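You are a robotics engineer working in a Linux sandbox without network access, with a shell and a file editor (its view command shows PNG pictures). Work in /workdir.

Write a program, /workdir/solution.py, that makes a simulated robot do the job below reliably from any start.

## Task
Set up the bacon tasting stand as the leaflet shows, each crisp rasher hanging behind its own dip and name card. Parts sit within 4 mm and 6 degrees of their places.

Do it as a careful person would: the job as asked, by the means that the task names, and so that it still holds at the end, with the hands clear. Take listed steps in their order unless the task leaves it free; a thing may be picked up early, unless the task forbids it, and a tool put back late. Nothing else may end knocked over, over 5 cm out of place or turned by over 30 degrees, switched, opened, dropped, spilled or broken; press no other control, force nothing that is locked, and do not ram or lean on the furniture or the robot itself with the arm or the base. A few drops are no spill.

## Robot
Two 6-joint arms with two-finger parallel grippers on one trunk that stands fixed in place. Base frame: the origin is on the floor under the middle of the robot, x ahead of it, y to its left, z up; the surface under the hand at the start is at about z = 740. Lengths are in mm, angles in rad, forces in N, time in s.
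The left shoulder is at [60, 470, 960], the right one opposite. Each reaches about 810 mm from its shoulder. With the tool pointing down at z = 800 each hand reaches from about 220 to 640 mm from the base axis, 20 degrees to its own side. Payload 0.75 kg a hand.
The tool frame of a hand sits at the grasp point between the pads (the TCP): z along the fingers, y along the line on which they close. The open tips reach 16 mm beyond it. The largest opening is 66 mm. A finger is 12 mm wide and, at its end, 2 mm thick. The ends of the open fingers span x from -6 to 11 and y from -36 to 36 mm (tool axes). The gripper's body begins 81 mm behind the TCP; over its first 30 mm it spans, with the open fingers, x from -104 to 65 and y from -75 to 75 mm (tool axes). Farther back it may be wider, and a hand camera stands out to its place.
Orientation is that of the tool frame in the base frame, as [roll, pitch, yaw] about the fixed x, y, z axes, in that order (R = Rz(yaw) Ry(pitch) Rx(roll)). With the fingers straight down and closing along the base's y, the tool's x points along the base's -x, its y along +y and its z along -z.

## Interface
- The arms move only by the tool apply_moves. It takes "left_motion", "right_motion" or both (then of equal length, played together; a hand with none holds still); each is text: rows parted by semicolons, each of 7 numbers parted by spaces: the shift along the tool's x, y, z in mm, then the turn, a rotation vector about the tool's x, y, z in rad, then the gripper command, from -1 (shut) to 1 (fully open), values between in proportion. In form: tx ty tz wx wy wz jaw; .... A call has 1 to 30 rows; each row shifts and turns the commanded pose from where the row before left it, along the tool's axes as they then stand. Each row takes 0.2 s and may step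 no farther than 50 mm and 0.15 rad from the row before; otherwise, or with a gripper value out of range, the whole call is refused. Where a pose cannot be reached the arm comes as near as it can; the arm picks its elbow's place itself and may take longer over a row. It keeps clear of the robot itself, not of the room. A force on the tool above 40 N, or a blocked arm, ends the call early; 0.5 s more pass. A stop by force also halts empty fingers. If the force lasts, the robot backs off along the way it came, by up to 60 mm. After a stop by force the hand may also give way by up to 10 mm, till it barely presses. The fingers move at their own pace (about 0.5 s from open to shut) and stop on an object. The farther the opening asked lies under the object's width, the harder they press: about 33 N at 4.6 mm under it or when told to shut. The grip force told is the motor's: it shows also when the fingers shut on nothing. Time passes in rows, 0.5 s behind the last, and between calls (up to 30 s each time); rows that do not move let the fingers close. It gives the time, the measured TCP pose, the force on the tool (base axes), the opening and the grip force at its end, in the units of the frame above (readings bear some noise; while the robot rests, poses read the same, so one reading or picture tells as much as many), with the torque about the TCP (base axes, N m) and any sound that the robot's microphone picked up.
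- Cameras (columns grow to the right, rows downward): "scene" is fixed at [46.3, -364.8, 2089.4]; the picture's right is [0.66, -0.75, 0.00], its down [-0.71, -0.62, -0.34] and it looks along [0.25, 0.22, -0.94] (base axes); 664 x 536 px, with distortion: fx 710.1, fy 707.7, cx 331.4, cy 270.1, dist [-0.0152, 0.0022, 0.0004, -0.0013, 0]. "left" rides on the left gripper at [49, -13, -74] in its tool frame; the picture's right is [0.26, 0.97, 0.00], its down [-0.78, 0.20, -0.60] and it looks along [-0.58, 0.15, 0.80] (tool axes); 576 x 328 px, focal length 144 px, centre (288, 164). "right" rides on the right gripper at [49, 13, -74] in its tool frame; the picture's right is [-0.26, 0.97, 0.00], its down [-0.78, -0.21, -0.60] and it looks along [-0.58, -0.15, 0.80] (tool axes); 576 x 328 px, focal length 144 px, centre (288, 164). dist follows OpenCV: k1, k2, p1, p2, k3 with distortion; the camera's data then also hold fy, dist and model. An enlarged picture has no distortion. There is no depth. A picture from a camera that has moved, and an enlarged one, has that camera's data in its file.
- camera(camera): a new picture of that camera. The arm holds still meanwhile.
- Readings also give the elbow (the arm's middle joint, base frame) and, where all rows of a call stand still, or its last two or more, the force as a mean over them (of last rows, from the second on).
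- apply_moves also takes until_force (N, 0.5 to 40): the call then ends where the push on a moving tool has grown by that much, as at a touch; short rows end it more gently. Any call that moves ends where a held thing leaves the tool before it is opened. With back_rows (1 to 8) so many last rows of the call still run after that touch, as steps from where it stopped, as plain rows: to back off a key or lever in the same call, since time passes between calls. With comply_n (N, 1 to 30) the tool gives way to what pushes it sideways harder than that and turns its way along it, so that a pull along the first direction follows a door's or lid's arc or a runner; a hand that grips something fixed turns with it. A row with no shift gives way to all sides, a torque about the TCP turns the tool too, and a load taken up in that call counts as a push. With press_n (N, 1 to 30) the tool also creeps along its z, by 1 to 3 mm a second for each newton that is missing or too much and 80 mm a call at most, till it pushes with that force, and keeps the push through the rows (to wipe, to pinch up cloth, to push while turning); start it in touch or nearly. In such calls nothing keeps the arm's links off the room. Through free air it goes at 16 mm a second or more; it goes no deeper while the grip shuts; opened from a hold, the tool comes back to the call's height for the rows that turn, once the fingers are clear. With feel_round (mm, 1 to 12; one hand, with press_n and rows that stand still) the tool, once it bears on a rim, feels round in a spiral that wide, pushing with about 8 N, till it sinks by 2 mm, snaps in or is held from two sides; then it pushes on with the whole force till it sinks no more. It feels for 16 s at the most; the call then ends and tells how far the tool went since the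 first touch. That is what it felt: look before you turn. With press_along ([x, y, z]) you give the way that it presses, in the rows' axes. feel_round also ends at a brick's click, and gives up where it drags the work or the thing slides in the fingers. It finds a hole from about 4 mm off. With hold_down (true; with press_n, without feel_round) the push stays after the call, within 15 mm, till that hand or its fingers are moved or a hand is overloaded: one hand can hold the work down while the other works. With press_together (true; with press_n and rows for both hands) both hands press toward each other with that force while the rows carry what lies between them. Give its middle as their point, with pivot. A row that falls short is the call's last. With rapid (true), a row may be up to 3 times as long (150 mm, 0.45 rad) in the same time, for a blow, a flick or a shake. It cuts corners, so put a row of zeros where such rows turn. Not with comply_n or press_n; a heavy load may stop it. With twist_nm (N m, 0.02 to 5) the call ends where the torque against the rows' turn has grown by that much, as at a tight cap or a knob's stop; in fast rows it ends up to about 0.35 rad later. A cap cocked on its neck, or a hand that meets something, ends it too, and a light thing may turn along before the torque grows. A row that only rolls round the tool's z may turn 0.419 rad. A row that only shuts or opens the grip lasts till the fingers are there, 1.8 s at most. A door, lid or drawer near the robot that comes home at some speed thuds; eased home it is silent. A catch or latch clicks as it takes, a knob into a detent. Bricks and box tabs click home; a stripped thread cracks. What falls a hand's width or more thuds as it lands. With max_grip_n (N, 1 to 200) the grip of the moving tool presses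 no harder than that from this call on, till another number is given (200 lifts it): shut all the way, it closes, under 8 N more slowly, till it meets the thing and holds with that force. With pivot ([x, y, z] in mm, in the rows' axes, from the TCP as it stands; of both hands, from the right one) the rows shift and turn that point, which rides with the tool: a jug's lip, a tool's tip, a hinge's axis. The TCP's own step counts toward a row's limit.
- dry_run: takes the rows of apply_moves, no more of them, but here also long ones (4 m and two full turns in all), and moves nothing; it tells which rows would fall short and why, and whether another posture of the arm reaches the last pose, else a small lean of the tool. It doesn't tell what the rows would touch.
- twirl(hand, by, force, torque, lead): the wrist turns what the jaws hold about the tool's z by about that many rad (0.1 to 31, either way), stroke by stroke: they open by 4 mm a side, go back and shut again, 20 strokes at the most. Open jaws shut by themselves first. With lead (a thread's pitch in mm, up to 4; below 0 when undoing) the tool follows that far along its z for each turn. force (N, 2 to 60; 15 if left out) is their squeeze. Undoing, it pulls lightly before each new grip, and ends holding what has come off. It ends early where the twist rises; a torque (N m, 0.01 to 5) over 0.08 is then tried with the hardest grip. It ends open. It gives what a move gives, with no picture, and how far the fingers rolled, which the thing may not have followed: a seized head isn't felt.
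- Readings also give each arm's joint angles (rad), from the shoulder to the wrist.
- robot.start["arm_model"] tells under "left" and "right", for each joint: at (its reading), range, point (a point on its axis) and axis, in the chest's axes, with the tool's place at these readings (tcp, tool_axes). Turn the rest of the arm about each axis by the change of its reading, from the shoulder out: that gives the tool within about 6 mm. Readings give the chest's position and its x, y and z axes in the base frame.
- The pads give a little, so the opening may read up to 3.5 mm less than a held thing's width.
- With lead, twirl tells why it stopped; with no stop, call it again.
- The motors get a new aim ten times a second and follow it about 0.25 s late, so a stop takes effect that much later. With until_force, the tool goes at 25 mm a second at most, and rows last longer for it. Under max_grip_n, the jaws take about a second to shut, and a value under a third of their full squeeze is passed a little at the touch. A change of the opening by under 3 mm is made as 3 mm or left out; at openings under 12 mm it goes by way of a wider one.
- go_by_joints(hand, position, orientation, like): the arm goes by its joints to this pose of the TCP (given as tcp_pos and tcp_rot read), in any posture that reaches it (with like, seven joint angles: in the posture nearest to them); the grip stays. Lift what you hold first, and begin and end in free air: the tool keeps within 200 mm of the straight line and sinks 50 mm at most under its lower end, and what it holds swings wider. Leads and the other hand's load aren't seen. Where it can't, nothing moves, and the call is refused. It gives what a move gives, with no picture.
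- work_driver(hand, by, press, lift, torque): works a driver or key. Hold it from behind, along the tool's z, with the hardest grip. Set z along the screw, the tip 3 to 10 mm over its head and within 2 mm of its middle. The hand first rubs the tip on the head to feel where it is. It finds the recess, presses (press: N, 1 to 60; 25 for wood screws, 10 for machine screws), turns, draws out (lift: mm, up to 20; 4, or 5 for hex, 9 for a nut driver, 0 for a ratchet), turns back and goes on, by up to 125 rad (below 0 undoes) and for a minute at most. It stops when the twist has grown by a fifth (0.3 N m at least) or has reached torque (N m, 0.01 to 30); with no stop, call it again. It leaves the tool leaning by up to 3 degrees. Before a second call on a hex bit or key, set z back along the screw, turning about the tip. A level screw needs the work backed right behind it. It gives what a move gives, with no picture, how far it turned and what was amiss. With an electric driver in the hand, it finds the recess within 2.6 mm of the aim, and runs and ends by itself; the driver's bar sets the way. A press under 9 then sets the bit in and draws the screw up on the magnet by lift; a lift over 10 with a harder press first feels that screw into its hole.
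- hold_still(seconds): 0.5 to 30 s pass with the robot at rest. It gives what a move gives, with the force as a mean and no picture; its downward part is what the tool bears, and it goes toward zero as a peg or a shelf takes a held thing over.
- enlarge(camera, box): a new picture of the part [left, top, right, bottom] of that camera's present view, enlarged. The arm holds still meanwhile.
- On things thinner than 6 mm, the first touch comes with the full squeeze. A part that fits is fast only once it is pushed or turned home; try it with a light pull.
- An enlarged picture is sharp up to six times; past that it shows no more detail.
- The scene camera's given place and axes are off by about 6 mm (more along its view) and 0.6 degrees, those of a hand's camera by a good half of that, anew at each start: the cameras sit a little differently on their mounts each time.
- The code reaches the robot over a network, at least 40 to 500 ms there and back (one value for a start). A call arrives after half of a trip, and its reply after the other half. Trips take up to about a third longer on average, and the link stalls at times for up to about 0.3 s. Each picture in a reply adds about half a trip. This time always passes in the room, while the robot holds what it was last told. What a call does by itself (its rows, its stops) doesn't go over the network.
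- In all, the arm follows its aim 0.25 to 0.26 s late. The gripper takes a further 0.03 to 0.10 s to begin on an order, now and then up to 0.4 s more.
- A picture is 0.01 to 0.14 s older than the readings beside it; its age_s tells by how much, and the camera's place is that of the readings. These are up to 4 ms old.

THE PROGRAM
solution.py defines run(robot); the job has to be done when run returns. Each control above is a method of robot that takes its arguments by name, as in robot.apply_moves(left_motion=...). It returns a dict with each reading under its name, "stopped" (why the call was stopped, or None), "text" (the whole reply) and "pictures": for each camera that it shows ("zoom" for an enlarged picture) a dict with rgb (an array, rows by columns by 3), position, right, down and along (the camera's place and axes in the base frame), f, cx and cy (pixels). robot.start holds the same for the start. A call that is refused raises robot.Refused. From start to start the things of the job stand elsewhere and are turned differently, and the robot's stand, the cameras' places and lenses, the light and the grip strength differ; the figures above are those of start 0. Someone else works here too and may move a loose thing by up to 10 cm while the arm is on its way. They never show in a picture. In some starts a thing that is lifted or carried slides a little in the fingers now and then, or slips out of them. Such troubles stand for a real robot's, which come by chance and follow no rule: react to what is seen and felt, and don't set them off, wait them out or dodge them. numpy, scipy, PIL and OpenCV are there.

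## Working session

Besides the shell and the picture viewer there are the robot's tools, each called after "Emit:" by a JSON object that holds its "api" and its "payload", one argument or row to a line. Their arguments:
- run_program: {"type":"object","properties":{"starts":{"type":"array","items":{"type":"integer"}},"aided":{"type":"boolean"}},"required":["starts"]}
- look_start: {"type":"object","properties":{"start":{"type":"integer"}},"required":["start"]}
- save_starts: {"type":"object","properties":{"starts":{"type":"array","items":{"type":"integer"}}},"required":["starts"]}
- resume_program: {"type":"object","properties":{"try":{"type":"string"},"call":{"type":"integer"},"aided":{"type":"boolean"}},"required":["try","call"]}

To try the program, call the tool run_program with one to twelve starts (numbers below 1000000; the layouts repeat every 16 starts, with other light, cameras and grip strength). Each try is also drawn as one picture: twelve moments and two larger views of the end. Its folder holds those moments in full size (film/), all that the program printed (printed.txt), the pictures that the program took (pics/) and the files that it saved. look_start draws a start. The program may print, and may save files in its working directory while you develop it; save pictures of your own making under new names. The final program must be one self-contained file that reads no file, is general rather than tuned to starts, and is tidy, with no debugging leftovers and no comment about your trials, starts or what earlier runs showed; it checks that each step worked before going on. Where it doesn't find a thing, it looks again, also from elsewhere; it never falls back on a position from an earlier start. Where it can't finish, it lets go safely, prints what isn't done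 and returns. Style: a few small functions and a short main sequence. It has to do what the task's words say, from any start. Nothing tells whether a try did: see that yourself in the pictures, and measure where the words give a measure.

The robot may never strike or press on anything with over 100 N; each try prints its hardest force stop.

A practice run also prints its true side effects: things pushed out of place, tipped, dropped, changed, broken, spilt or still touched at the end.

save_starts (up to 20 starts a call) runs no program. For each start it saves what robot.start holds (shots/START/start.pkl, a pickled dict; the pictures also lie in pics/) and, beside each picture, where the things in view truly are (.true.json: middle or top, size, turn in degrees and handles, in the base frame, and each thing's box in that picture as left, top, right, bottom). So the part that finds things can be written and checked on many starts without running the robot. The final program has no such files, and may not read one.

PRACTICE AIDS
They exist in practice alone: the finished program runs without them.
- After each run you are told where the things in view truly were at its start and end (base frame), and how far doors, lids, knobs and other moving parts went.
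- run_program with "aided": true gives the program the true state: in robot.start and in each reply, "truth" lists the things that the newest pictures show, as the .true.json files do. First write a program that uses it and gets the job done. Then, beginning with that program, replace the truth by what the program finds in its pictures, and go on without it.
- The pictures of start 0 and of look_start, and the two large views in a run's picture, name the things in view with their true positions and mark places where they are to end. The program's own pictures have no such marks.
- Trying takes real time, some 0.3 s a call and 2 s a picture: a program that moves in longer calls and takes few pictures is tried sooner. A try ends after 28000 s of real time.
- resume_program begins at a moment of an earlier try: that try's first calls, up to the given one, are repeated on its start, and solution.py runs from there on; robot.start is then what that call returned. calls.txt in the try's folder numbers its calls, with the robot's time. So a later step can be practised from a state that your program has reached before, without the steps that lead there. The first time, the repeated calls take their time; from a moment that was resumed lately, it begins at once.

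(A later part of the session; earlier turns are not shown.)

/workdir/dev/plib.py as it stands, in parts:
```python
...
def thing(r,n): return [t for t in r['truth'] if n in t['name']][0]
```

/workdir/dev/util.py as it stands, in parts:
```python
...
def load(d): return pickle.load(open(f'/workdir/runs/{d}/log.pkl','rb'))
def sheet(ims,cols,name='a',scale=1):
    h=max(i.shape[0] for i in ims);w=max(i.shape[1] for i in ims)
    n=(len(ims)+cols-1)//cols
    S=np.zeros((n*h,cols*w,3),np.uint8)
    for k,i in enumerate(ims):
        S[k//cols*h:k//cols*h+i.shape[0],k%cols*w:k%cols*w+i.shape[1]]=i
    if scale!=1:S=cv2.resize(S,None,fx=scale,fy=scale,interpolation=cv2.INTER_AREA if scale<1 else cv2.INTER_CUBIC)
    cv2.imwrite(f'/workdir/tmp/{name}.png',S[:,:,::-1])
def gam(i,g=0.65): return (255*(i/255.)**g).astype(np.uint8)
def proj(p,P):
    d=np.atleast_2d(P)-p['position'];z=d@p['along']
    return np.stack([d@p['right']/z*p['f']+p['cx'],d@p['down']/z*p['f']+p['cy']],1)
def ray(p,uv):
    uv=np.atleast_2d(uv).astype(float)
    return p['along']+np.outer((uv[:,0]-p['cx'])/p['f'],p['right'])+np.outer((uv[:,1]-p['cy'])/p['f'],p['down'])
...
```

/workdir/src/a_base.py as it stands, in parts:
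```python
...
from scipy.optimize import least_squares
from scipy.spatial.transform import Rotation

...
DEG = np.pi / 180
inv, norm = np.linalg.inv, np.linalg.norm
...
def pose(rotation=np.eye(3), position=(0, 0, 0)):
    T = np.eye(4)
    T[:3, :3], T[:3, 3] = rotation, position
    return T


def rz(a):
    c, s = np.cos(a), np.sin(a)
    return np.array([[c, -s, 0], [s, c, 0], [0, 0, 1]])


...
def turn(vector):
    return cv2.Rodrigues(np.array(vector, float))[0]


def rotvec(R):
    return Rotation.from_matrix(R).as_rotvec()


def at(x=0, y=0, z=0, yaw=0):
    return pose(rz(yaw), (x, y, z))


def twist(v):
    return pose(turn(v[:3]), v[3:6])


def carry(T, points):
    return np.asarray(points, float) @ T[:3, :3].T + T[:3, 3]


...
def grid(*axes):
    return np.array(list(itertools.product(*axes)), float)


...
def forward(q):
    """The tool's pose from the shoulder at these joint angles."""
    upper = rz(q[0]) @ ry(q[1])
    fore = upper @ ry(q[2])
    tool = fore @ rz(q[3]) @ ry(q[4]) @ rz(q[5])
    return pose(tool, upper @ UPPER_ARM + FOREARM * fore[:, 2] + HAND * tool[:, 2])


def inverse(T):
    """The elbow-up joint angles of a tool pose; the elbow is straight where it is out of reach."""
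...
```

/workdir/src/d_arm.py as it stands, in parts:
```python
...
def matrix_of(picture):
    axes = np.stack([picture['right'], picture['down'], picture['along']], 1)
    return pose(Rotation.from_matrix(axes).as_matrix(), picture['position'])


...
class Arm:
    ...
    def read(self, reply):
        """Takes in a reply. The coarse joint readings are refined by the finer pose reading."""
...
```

View /workdir/tmp/a.png

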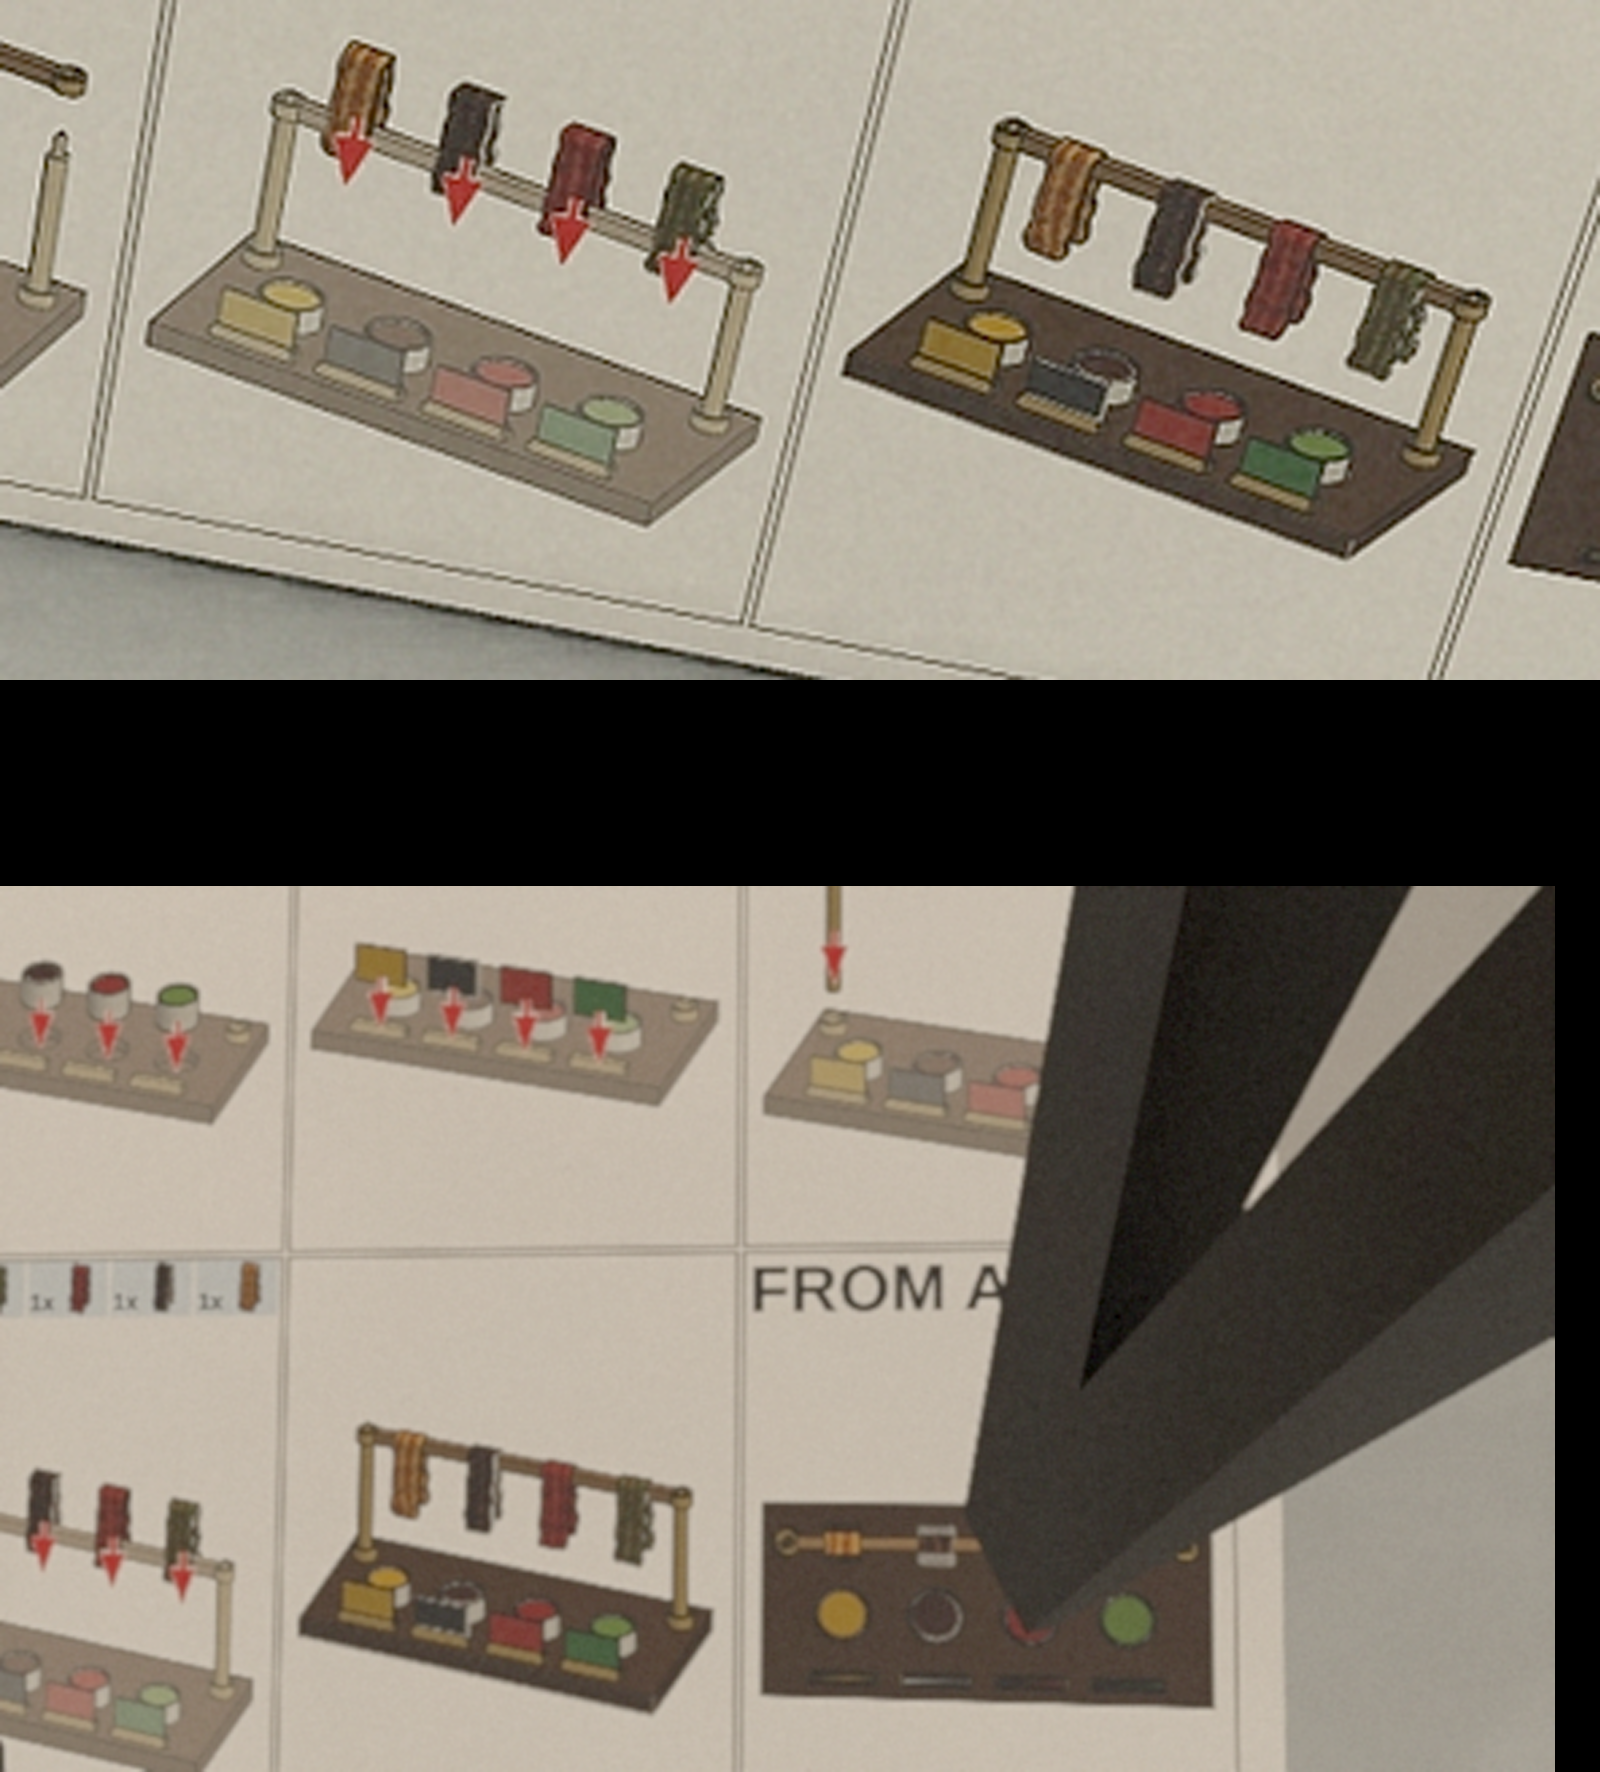

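```bash
cd /workdir; cat > dev/views.py <<'E'
# calibrated views for offline work
import sys;sys.path.insert(0,'/workdir/src')
from util import *
from a_base import *
CAL={'right':(np.radians([0,1.1,0,0.3,-4.33,-0.12,-0.73][1:]),),}
def camT(p):
    return pose(Rotation.from_matrix(np.stack([p['right'],p['down'],p['along']],1)).as_matrix(),p['position'])
OFFS={'right':np.radians([1.1,0,0.3,-4.33,-0.12,-0.73]),'left':np.radians([0,0,0,0,0,-2.35])}
MNT={'right':twist(np.r_[np.radians([-.09,-.09,.11]),-2.7,-.85,-1.3]),'left':twist(np.r_[np.radians([.13,.23,.02]),.1,.6,7.4])}
GIV={'right':pose(turn(np.radians([-25.77,-33.42,100.85])),[48.09,12.6,-74.04]),'left':pose(turn(np.radians([-31.17,-23.96,72.54])),[48.37,-12.51,-73.54])}
def true_tool(p):
    s=p['cam'];sh=at(60,470 if s=='left' else -470,960);return sh@forward(inverse(inv(sh)@camT(p)@inv(GIV[s]))+OFFS[s])
def calibrated(p):
    q=dict(p);s=p['cam'];C=true_tool(p)@GIV[s]@MNT[s];q['right'],q['down'],q['along'],q['position']=C[:3].T;return q
def tri(obs):
    A=0;b=0
    for p,uv in obs:
        d=ray(p,uv)[0];d/=norm(d);M=np.eye(3)-np.outer(d,d);A=A+M;b=b+M@p['position']
    P=np.linalg.solve(A,b);return P,[norm(proj(p,P)[0]-uv) for p,uv in obs]
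def plane(p,T,xr,yr,s,grid=10):
    X,Y=np.meshgrid(np.arange(xr[0],xr[1],1/s),np.arange(yr[1],yr[0],-1/s))
    uv=(proj(p,carry(T,np.stack([X,Y,0*X],-1).reshape(-1,3)))-.5).astype(np.float32).reshape(*X.shape,2)
    im=gam(cv2.remap(p['rgb'],uv[...,0],uv[...,1],cv2.INTER_CUBIC))
    for x in range(int(np.ceil(xr[0]/grid))*grid,xr[1],grid):
        for y in range(int(np.ceil(yr[0]/grid))*grid,yr[1],grid):
            cv2.circle(im,(int((x-xr[0])*s),int((yr[1]-y)*s)),1,(0,255,255) if x and y else (255,0,255),-1)
    return im
XZ=pose(np.array([[1,0,0],[0,0,-1],[0,1,0]]));YZ=pose(np.array([[0,0,1],[1,0,0],[0,1,0]]))
E
cd dev; cat > v6.py <<'E'
from views import *
L=[calibrated(p) for p in load('012_start10')]
R=at(488,-401,859,-8*DEG)
ims=[plane(L[7],R@at(0,-12,0)@XZ,(-50,90),(-125,15),4),plane(L[10],R@at(0,12,0)@XZ,(-50,90),(-125,15),4),plane(L[2],R@at(-15,0,0)@YZ,(-35,35),(-125,15),4),
plane(L[1],R@at(0,0,-117),(-80,60),(-70,70),4),plane(L[2],R@at(0,0,-1),(-60,40),(-35,35),5.6),plane(L[5],R@at(-15,0,0)@YZ,(-35,35),(-60,10),8)]
sheet(ims,3)
E
python v6.py
```

```text
(no output)
```

View /workdir/tmp/a.png

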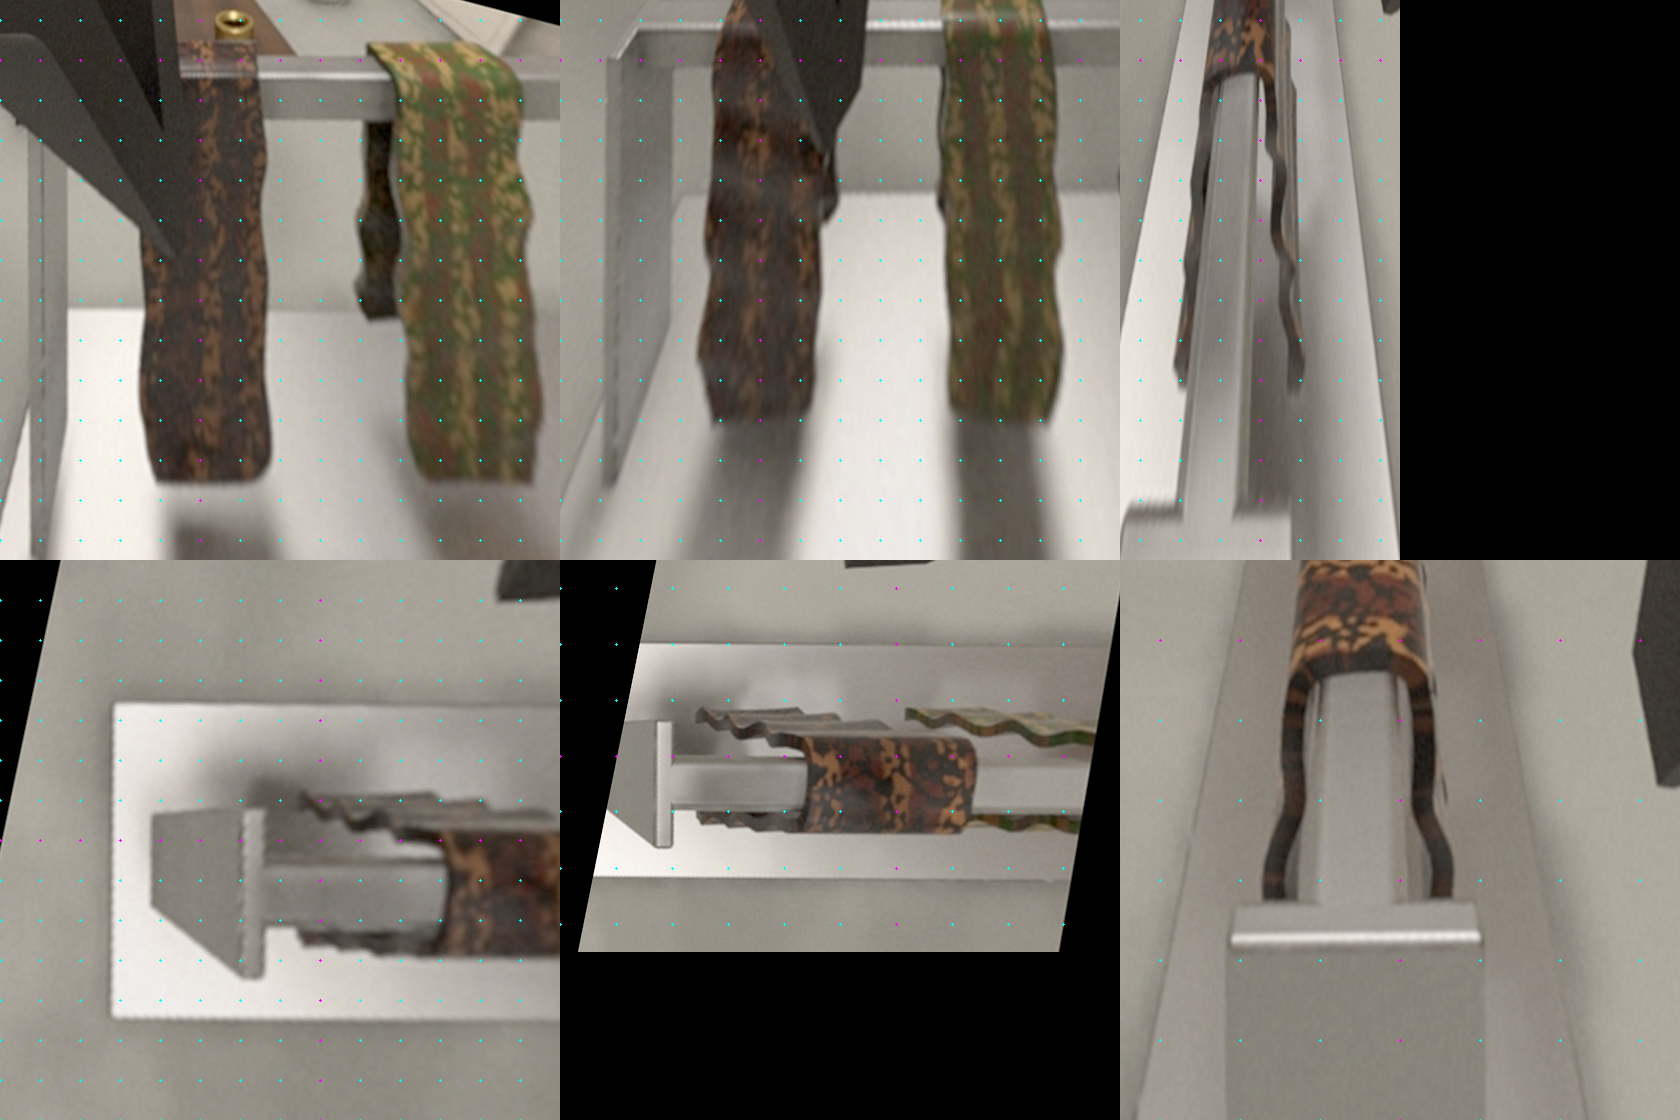

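```bash
cd /workdir/dev; cat > v6.py <<'E'
from views import *
L=load('007_start10')
print([(i,L[i]['r']['right_finger_gap'],L[i]['cx'],L[i]['cy']) for i in range(15,27)])
sheet([gam(L[i]['rgb'],.45) for i in (15,17,18,20,21,23,24,26)],2,'a',1.4)
E
python v6.py
```

```text
[(15, 66.0, 288.0, 164.0), (16, 66.0, 288.0, 164.0), (17, 66.0, 288.0, 192.5), (18, 42.9, 288.0, 164.0), (19, 42.9, 288.0, 164.0), (20, 42.9, 288.0, 192.5), (21, 20.0, 288.0, 164.0), (22, 20.0, 288.0, 164.0), (23, 20.0, 288.0, 192.5), (24, 0.0, 288.0, 164.0), (25, 0.0, 288.0, 164.0), (26, 0.0, 288.0, 192.5)]
```

View /workdir/tmp/a.png

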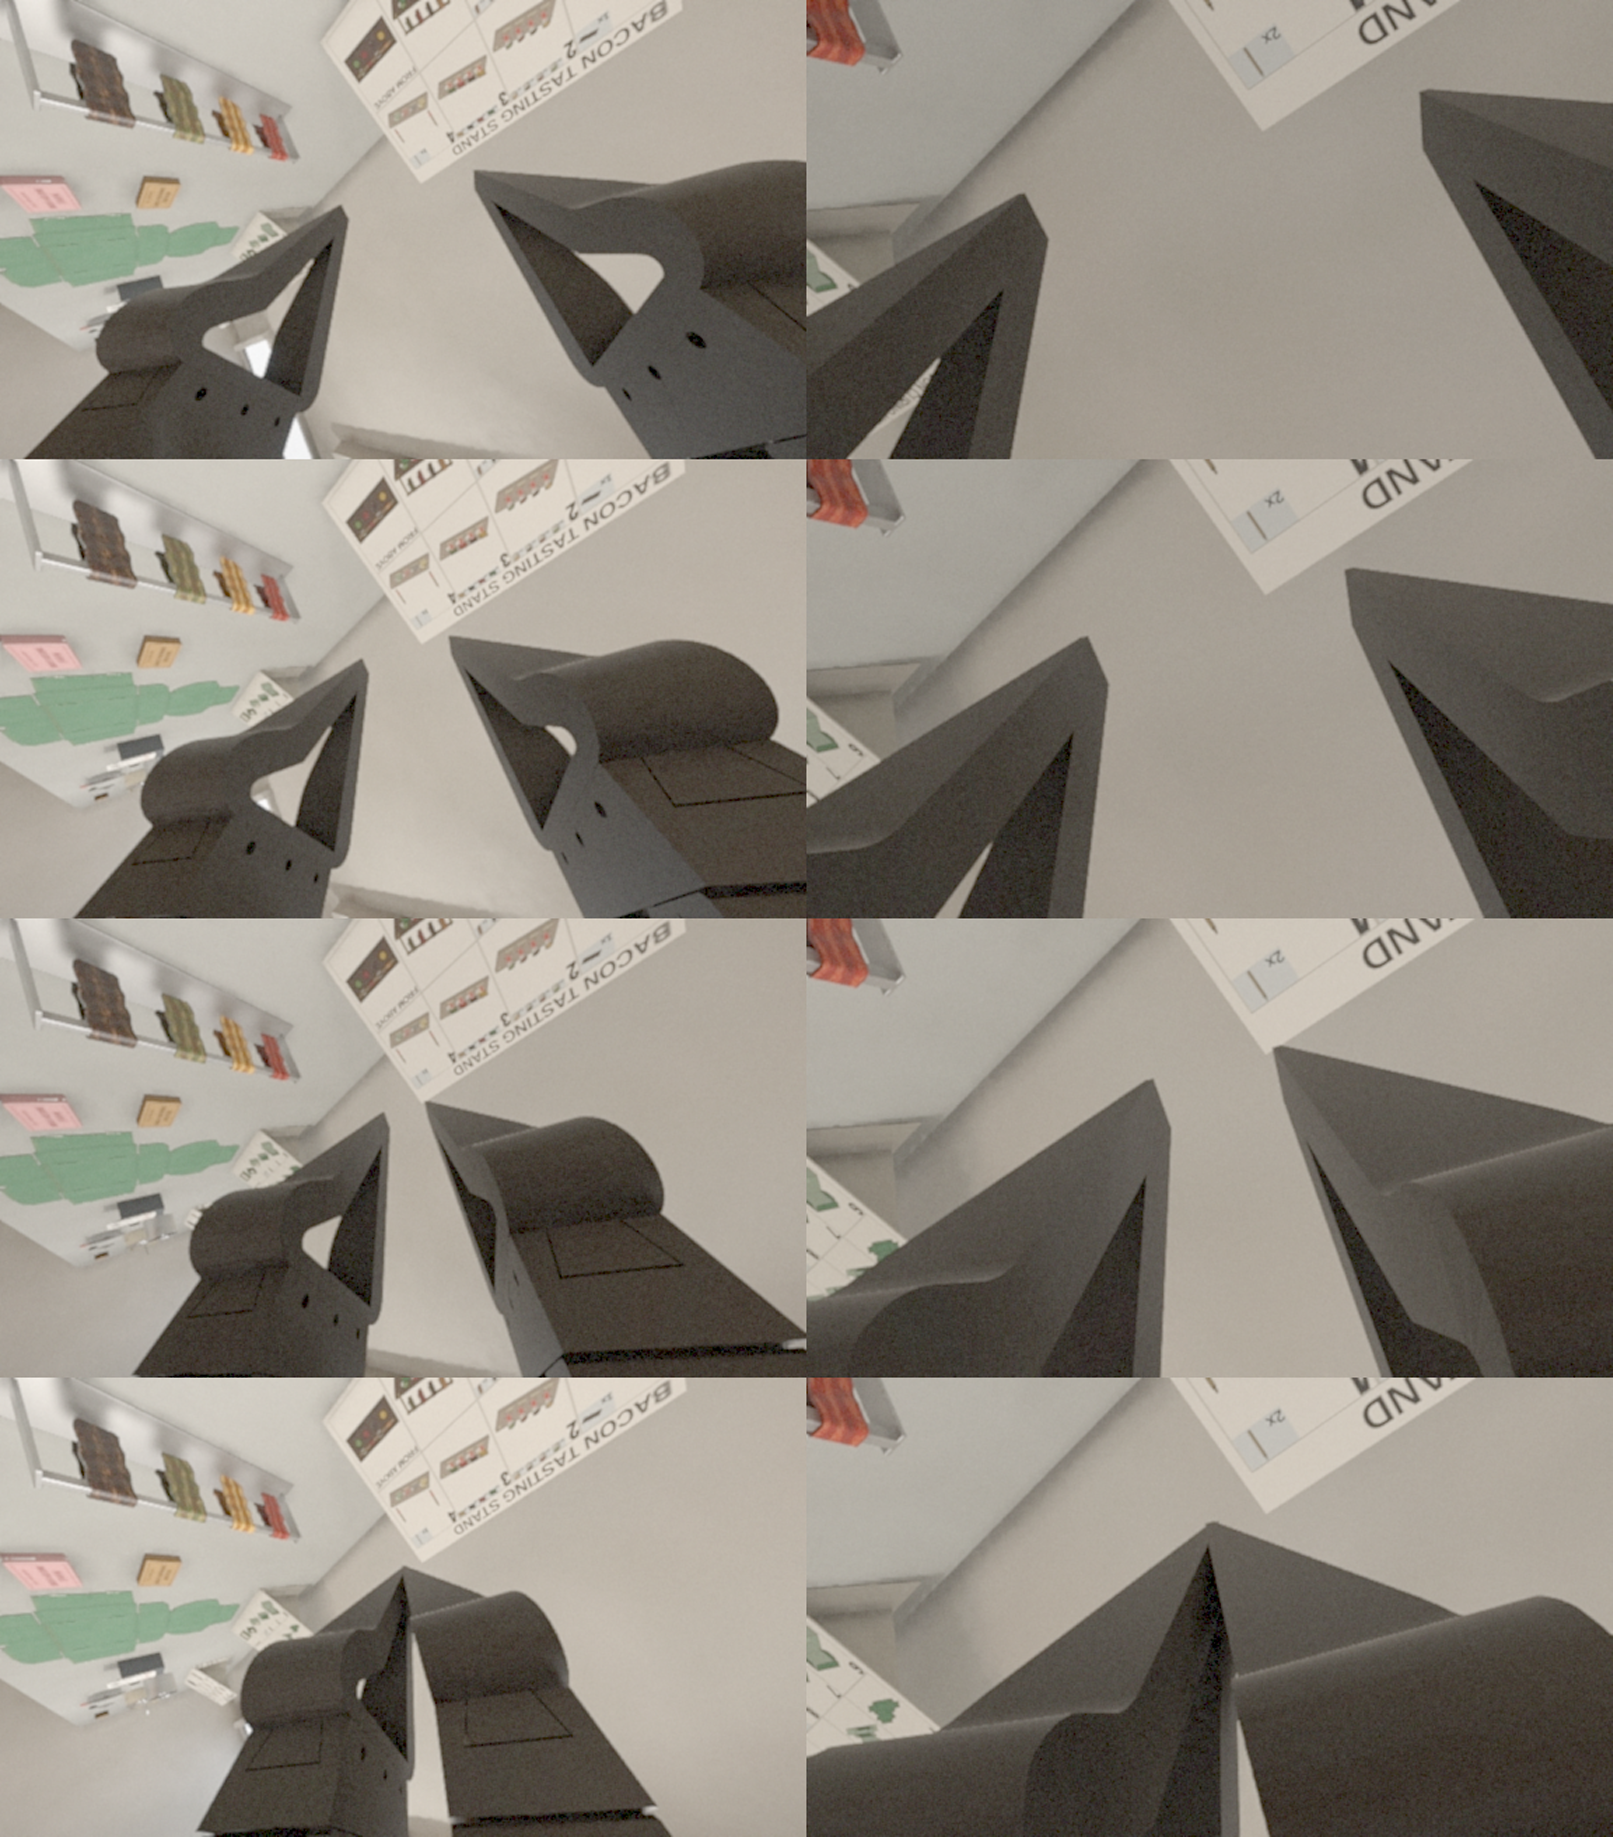

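```bash
cd /workdir; cat > src/b_things.py <<'E'


# ---------------------------------------------------------------- the things' shapes
# An edge is a row of: point, tangent, direction to the inside, colour step towards the inside.

def tone(*rgb):
    return np.array(rgb) / norm(rgb)


DARK, LIGHT, ANY = tone(-1, -1, -1), tone(1, 1, 1), np.zeros(3)
BRASS, WOOD, SAUCE = tone(.55, .25, -.8), tone(.5, -.1, -.85), tone(.1, -.3, -1)
FLAVOURS = ('maple', 'pepper', 'chilli', 'herb')
COLUMNS = (-120, -40, 40, 120)
BOARD, WELL_Y, SLOT_Y, SOCKET_X, SOCKET_Y, SHOULDER = 22.0, -12.0, -68.0, 168.0, 50.0, 150.0


def stroke(a, b, inward, colour, spacing=4):
    a, b = np.array(a, float), np.array(b, float)
    n = max(3, int(norm(b - a) / spacing))
    t = (np.arange(n)[:, None] + .5) / n
    return np.hstack([a + t * (b - a), np.tile([*(b - a) / norm(b - a), *inward, *colour], (n, 1))])


def ring(centre, radius, colour, n=24):
    a = np.arange(n) * 2 * np.pi / n
    out = np.stack([np.cos(a), np.sin(a), 0 * a], 1)
    return np.hstack([centre + radius * out, out @ rz(-np.pi / 2), -out, np.tile(colour, (n, 1))])


def far(edges, eye, slope=0.0):
    """Those edges whose inside is turned to the eye; a negative slope takes more of them."""
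    sight = eye - edges[:, :3]
    return edges[np.sum(sight * edges[:, 6:9], 1) > slope * abs(sight[:, 2])]


def near(edges, eye, slope=0.0):
    sight = eye - edges[:, :3]
    return edges[np.sum(sight * edges[:, 6:9], 1) <= slope * abs(sight[:, 2])]


def flanks(eye, x, radius, low, high, colour, spacing=3):
    """The two outlines of an upright cylinder at (x, 0)."""
    distance = np.hypot(eye[0] - x, eye[1])
    if distance < 1.3 * radius:
        return np.zeros((0, 12))
    outs = [rz(np.arctan2(eye[1], eye[0] - x) + s * np.arccos(radius / distance))[:, 0] for s in (-1, 1)]
    return np.vstack([stroke(radius * o + [x, 0, low], radius * o + [x, 0, high], -o, colour, spacing) for o in outs])


def outline(eye, low, high, colour, spacing=4, along=(0, 1, 2)):
    """The outline of a box: the edges between a face that is turned to the eye and one that is not."""
    ends, found = np.array([low, high], float), [np.zeros((0, 12))]
    seen = np.array([eye < ends[0], eye > ends[1]])
    for k, s, t in itertools.product(along, (0, 1), (0, 1)):
        i, j = (k + 1) % 3, (k + 2) % 3
        if seen[s, i] != seen[t, j]:
            a, inward = ends.copy(), np.zeros(3)
            a[:, i], a[:, j], inward[i], inward[j] = ends[s, i], ends[t, j], 1 - 2 * s, 1 - 2 * t
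            found.append(stroke(*a, inward, colour, spacing))
    return np.vstack(found)


def top_face(x, y, half_x, half_y, z, colour, spacing=4):
    return outline(np.array([x, y, z + 1e3]), (x - half_x, y - half_y, z), (x + half_x, y + half_y, z), colour, spacing)


def slots(eye, places, z):
    return near(np.vstack([top_face(x, y, 31.05, 4.8, z, LIGHT, 5) for x, y in places]), eye, 1e9)


def stand_edges(eye):
    wells = far(np.vstack([ring((x, WELL_Y, BOARD - .4), 24, DARK, 32) for x in COLUMNS]), eye, .15)
    lips = np.vstack([top_face(x, SLOT_Y, 31.05, 4.8, 31.25, LIGHT, 5) for x in COLUMNS])
    return [far(top_face(0, 0, 190, 85, BOARD - .4, DARK, 7), eye), near(top_face(0, 0, 190, 85, 0, DARK, 14), eye, -.15),
            wells, wells * ([1] * 9 + [-1] * 3) - 12.4 * np.eye(12)[2], far(lips, eye, -.05),
            np.vstack([ring((x, SOCKET_Y, 36), 13, LIGHT) for x in (-SOCKET_X, SOCKET_X)]),
            np.vstack([ring((x, SOCKET_Y, 36), 9.6, DARK, 20) for x in (-SOCKET_X, SOCKET_X)])]


def cup_edges(eye):
    return [near(ring((0, 0, 35.5), 20.3, SAUCE, 36), eye), far(ring((0, 0, 32.5), 20.3, SAUCE, 36), eye),
            far(ring((0, 0, 35.3), 23, LIGHT, 36), eye, -.1), flanks(eye, 0, 23, 5, 33, ANY),
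            near(ring((0, 0, 1), 22, ANY, 36), eye, -.2)]


def card_edges(eye):
    return [outline(eye, (-28, -1, 0), (28, 1, 44), ANY, 2)]


def post_edges(eye):
    return [flanks(eye, 0, 7, 3, SHOULDER, BRASS, 6), flanks(eye, 0, 3.5, SHOULDER + 3, 165, BRASS),
            far(ring((0, 0, SHOULDER), 7, BRASS), eye, -.1), near(ring((0, 0, .5), 6.8, ANY, 32), eye, -.1)]


def rail_edges(eye):
    ends = (-SOCKET_X, SOCKET_X)
    rims = np.vstack([ring((x, 0, 14), 10, BRASS) for x in ends])
    return [outline(eye, (-156, -5, 2), (156, 5, 12), WOOD, 5, along=[0]), far(rims[abs(rims[:, 0]) > 160], eye, -.1),
            near(np.vstack([ring((x, 0, 0), 10, BRASS) for x in ends]), eye, -.15),
            np.vstack([ring((x, 0, 12), 4, DARK, 12) for x in ends])]


def rasher_edges(eye):
    return [np.vstack([stroke((s * 15, -6, 2), (s * 15, 6, 2), (-s, 0, 0), ANY, 1.2) for s in (-1, 1)]),
            outline(eye, (-13, -8.3, -14), (13, 8.3, 1), ANY, 2, along=[0])]


def holder_edges(eye):
    lips = np.vstack([top_face(0, y, 31.05, 4.8, 22, LIGHT, 8) for y in (-72, -24, 24, 72)])
    return [outline(eye, (-38, -96, 0), (38, 96, 12), WOOD, 6), lips]


def block_edges(eye):
    return [outline(eye, (-50, -22, 0), (50, 22, 30), WOOD)]


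def rack_edges(eye):
    return [top_face(0, 0, 145, 40, 3, ANY, 8), outline(eye, (-130, -5, 107), (130, 5, 117), ANY, 8, along=[0])]


def finger_edges(gap):
    found = []
    for s in (-1, 1):
        y = s * gap / 2
        found += [stroke((6, y + s * 1.5, 15), (20, y + s * 16, -14), (-1, -s, 0), DARK, 2),
                  stroke((-5, y, 16), (5, y, 16), (0, 0, -1), DARK, 1),
                  stroke((-6.5, y, 15), (-18, y + s * 1.9, -14), (1, 0, 0), DARK, 2)]
    return found
E
cat > src/c_vision.py <<'E'


# ---------------------------------------------------------------- seeing

class Solid:
    """A convex body."""

    def __init__(self, corners):
        self.corners = np.array(corners, float)
        self.planes = np.unique(ConvexHull(self.corners).equations.round(6), axis=0)

    def hides(self, eye, points):
        start = self.planes[:, :3] @ eye + self.planes[:, 3] - 0.7
        slope = (points - eye) @ self.planes[:, :3].T
        crossing = -start / np.where(slope == 0, 1e-9, slope)
        enters, leaves = np.where(slope < 0, crossing, 0).max(1), np.where(slope >= 0, crossing, 9).min(1)
        return (enters < leaves) & ((1 - enters) * norm(points - eye, axis=1) > 4)


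class View:
    """A picture, its camera's pose, and the bodies that may stand in the way: (owner, pose, solid)."""

    def __init__(self, picture, T, bodies=()):
        self.T, self.bodies, self.f = T, bodies, picture['f']
        self.centre = np.array([picture['cx'], picture['cy']]) - 0.5
        self.rgb = cv2.GaussianBlur(picture['rgb'].astype(np.float32), (0, 0), 0.8)

    def pixels(self, points):
        local = (points - self.T[:3, 3]) @ self.T[:3, :3]
        return local[..., :2] / np.maximum(local[..., 2:], 1) * self.f + self.centre

    def pixel_size(self, points):
        return np.maximum((points - self.T[:3, 3]) @ self.T[:3, 2], 1) / self.f

    def shows(self, points, owner=None):
        pixels = self.pixels(points)
        seen = ((pixels > 3) & (pixels < np.array(self.rgb.shape[1::-1]) - 4)).all(1)
        for other, T, solid in self.bodies:
            if other is not owner and seen.any():
                back = inv(T)
                seen[seen] = ~solid.hides(carry(back, self.T[:3, 3]), carry(back, points[seen]))
        return seen

    def edges(self, thing, T):
        """The thing's edges that this view should show if it stood at T."""
        edges = np.vstack(thing.edges(carry(inv(T), self.T[:3, 3])))
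        return edges[self.shows(carry(T, edges[:, :3]), thing)]

    def normals(self, edges, T):
        """Where the edges lie in the picture, and the direction across them to the inside."""
        at_edge, ahead, inside = (self.pixels(carry(T, edges[:, :3] + 0.05 * d)) for d in (0, edges[:, 3:6], edges[:, 6:9]))
        across = (ahead - at_edge)[:, ::-1] * [-1, 1]
        across *= np.sign(np.sum(across * (inside - at_edge), 1, keepdims=True))
        return at_edge, across / (norm(across, axis=1, keepdims=True) + 1e-12)

    def match(self, edges, T, reach):
        """For each edge the best colour step within reach (px): its pixel, its normal, and if there is one."""
        pixels, across = self.normals(edges, T)
        offsets = np.arange(-reach - 2, reach + 2.1, 0.5)
        profile = sample(self.rgb, pixels[:, None] + across[:, None] * offsets[:, None], cv2.INTER_CUBIC)
        steps = strength((profile[:, 2:] - profile[:, :-2]) / (profile.mean(1, keepdims=True) + 15), edges[:, None, 9:])
        before, here, after, offsets = steps[:, :-2], steps[:, 1:-1], steps[:, 2:], offsets[2:-2]
        merit = ((here > before) & (here >= after)) * np.minimum(here, 0.3) * np.exp(-0.5 * (offsets / reach) ** 2)
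        best = np.arange(len(edges)), merit.argmax(1)
        shift = offsets[best[1]] + 0.25 * (before - after)[best] / np.minimum((before + after - 2 * here)[best], -1e-9)
        found = merit[best] > 0.035
        return pixels + across * np.where(found, shift, 0)[:, None], across, found


def sample(image, pixels, how=cv2.INTER_LINEAR):
    return cv2.remap(image, pixels.astype(np.float32), None, how, borderMode=cv2.BORDER_REPLICATE)


def strength(steps, colour):
    """How far colour steps go the expected way; their size where any way will do."""
    return np.where(colour.any(-1), np.sum(steps * colour, -1), 0.7 * norm(steps, axis=-1))


def search(view, thing, poses, shifts, blur):
    """Tries each pose with each shift; gives the best (merit, pose) for each pose, best first."""
    sigma = max(1.0, blur / view.pixel_size(poses[0][:3, 3]))
    shade = cv2.GaussianBlur(np.log(view.rgb + 15), (0, 0), sigma)
    slope_x, slope_y = (cv2.Sobel(shade, -1, i, 1 - i, scale=sigma * 0.31) for i in (1, 0))
    results = []
    for T in poses:
        edges = view.edges(thing, T)
        edges = edges[::len(edges) // 70 + 1]
        if len(edges) < 6:
            continue
        across = view.normals(edges, T)[1].astype(np.float32)
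        pixels = view.pixels(carry(T, edges[:, :3]) + shifts[:, None])
        steps = sample(slope_x, pixels) * across[:, :1] + sample(slope_y, pixels) * across[:, 1:]
        merit = np.clip(strength(steps, edges[:, 9:].astype(np.float32)), -0.1, 0.35).sum(1) / (len(edges) + 5)
        results.append((merit.max(), at(*shifts[merit.argmax()]) @ T))
    return sorted(results, key=lambda r: -r[0])


def fit(views, thing, start, prior, doubt, reach):
    """Refines a pose, beginning with the edges within reach (mm). Doubt is the prior pose's standard
    deviation, in turn and shift on its own axes. Gives the pose and the share of edges that agree."""
    T, share = start, 0.0
    for span in reach * np.array([1, .7, .45, .3, .15, 0, 0]):
        seen = []
        for view in views:
            edges = view.edges(thing, T)
            if len(edges) > 3:
                size = np.median(view.pixel_size(carry(T, edges[:, :3])))
                grain = np.hypot(0.4, 0.15 / size)
                radius = np.clip(span / size, 1.5 + 2 * grain, 30)
                seen.append((view, edges[:, :3], *view.match(edges, T, radius), grain, radius / 4))
        if not seen:
            return start, 0.0

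        def errors(U):
            return np.concatenate([np.sum((v.pixels(carry(U, p)) - m) * n, 1) for v, p, m, n, *_ in seen])
        found, grain, scale, count = np.hstack([np.broadcast_arrays(*s[4:], s[4].sum()) for s in seen])
        for _ in range(3):
            error, off = errors(T), inv(prior) @ T
            jacobian = np.stack([errors(T @ twist(d)) - error for d in np.eye(6) * 1e-4], 1) / 1e-4
            weight = found / (1 + (error / scale) ** 2) / (grain ** 2 * np.maximum(1, count / 25))
            gradient = jacobian.T @ (weight * error) + np.r_[rotvec(off[:3, :3]), off[:3, 3]] / doubt ** 2
            T = T @ twist(-np.linalg.solve(jacobian.T * weight @ jacobian + np.diag(doubt ** -2.0), gradient))
        share = np.sum(found * (abs(errors(T)) < 2.5 * grain)) / (len(found) + 5)
    return T, share
E
sed -i 's/^from scipy.spatial.transform import Rotation/from scipy.spatial import ConvexHull\nfrom scipy.spatial.transform import Rotation/' src/a_base.py
cat > dev/lib.py <<'E'
# the program's parts, for offline work
import glob,time
from util import *
exec(''.join(open(f).read() for f in sorted(glob.glob('/workdir/src/[a-z]_*.py'))))
def overlay(view,thing,T,im=None,reach=2):
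    im=gam(np.clip(view.rgb,0,255)) if im is None else im
    E=view.edges(thing,T)
    if len(E):
        u,_=view.normals(E,T);m,n,f=view.match(E,T,reach)
        for a,b,c in zip(u,m,f):cv2.circle(im,tuple((a*16).astype(int)),14,(0,255,0) if c and norm(a-b)<1.2 else (255,0,255),-1,cv2.LINE_AA,4)
    return im
def crop(view,thing,T,size=(400,300),reach=2,label=''):
    E=np.vstack(thing.edges(carry(inv(T),view.T[:3,3])));u=view.pixels(carry(T,E[:,:3]));u=np.clip(u,0,view.rgb.shape[1::-1])
    c=(u.min(0)+u.max(0))/2;s=min(np.array(size)/(np.ptp(u,axis=0)*1.2+20));A=np.array([[s,0,size[0]/2-s*c[0]],[0,s,size[1]/2-s*c[1]]])
    im=cv2.warpAffine(gam(np.clip(view.rgb,0,255)),A,size,flags=cv2.INTER_CUBIC);E=view.edges(thing,T)
    if len(E):
        u,_=view.normals(E,T);m,n,f=view.match(E,T,reach)
        for a,b,k in zip(u,m,f):cv2.circle(im,tuple(((a*s+A[:,2])*16).astype(int)),16,(0,255,0) if k and norm(a-b)<1.2 else (255,0,255),-1,cv2.LINE_AA,4)
    cv2.putText(im,label,(4,16),0,.5,(255,255,0),1,cv2.LINE_AA);return im
E
cat > dev/v7.py <<'E'
from lib import *
class Th:
    def __init__(s,e):s.edges=e
def mosaic(L):
    f=L[0]['f'];cx,cy=L[0]['cx'],L[0]['cy'];im=np.zeros((1072,1328,3),np.uint8)
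    for mode in(cv2.BORDER_REPLICATE,):
      for p,(x,y) in zip(L[:4],[(0,0),(664,0),(0,536),(664,536)]):
        s=f/p['f'];A=np.array([[s,0,cx-.5-s*(p['cx']-.5)-x],[0,s,cy-.5-s*(p['cy']-.5)-y]])
        im[y:y+536,x:x+664]=cv2.warpAffine(p['rgb'],A,(664,536),flags=cv2.INTER_CUBIC,borderMode=mode)
    return dict(L[0],rgb=im)
RUNS={0:'013_start0',13:'013_start13',**{k:'017_start%d'%k for k in range(1,13)}}
if __name__=='__main__':
  out={}
  for k,r in RUNS.items():
    L=load(r);p=mosaic(L);v=View(p,matrix_of(p));tr={t['name']+('2' if i==2 else ''):t for i,t in enumerate(L[4]['truth'])}
    t=tr['walnut tasting stand'];S=at(*t['centre'][:2],740,t['yaw']*DEG);st=Th(stand_edges);t0=time.time()
    c=search(v,st,[S@at(yaw=a*DEG) for a in(-1,0,1)],grid(np.arange(-40,41,2),np.arange(-40,41,2),[0]),2)
    T,sh=fit([v],st,c[0][1],c[0][1],np.array([.01,.01,.05,20,20,10]),4)
    d=inv(S)@T;print(k,'%.2f %.2f'%(c[0][0],sh),np.degrees(rotvec(d[:3,:3])),d[:3,3],'%.2fs'%(time.time()-t0))
    v.T=S@inv(T)@v.T;out[k]=(p,v.T,tr)
  pickle.dump(out,open('../tmp/mos.pkl','wb'))
E
cd dev; python v7.py
```

```text
0 0.26 0.84 [-0.   -0.02  0.33] [-1.07 15.46 -1.39] 0.12s
13 0.26 0.82 [ 0.21 -0.25 -0.07] [-10.44   6.24  -7.55] 0.10s
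1 0.25 0.81 [-0.25 -0.4   0.13] [ 4.15 -1.07 -2.43] 0.10s
2 0.25 0.81 [-0.18 -0.3   0.05] [ 2.11  0.14 -7.45] 0.09s
3 0.22 0.77 [-0.23 -0.19 -0.9 ] [8.91 0.36 3.1 ] 0.13s
4 0.25 0.80 [-0.02 -0.08  1.1 ] [-4.47  0.74 -9.09] 0.09s
5 0.23 0.81 [-0.08 -0.19  0.36] [ 6.98  1.48 10.93] 0.09s
6 0.25 0.82 [-0.2  -0.15  0.37] [ 7.87 -4.55  3.96] 0.10s
7 0.26 0.84 [0.02 0.22 0.15] [-7.48  2.79 -7.77] 0.09s
8 0.26 0.86 [ 0.09 -0.13 -0.47] [-1.18  4.58  4.72] 0.09s
9 0.26 0.84 [-0.05  0.43  0.06] [-10.37   4.82  -2.74] 0.10s
10 0.23 0.78 [-0.18 -0.18  0.1 ] [-3.79 -0.35  6.17] 0.09s
11 0.19 0.80 [-0.15 -0.01  0.21] [-4.54 -2.71 18.05] 0.09s
12 0.25 0.79 [-0.3  -0.14 -0.24] [-2.48 -8.03 -6.39] 0.09s
```

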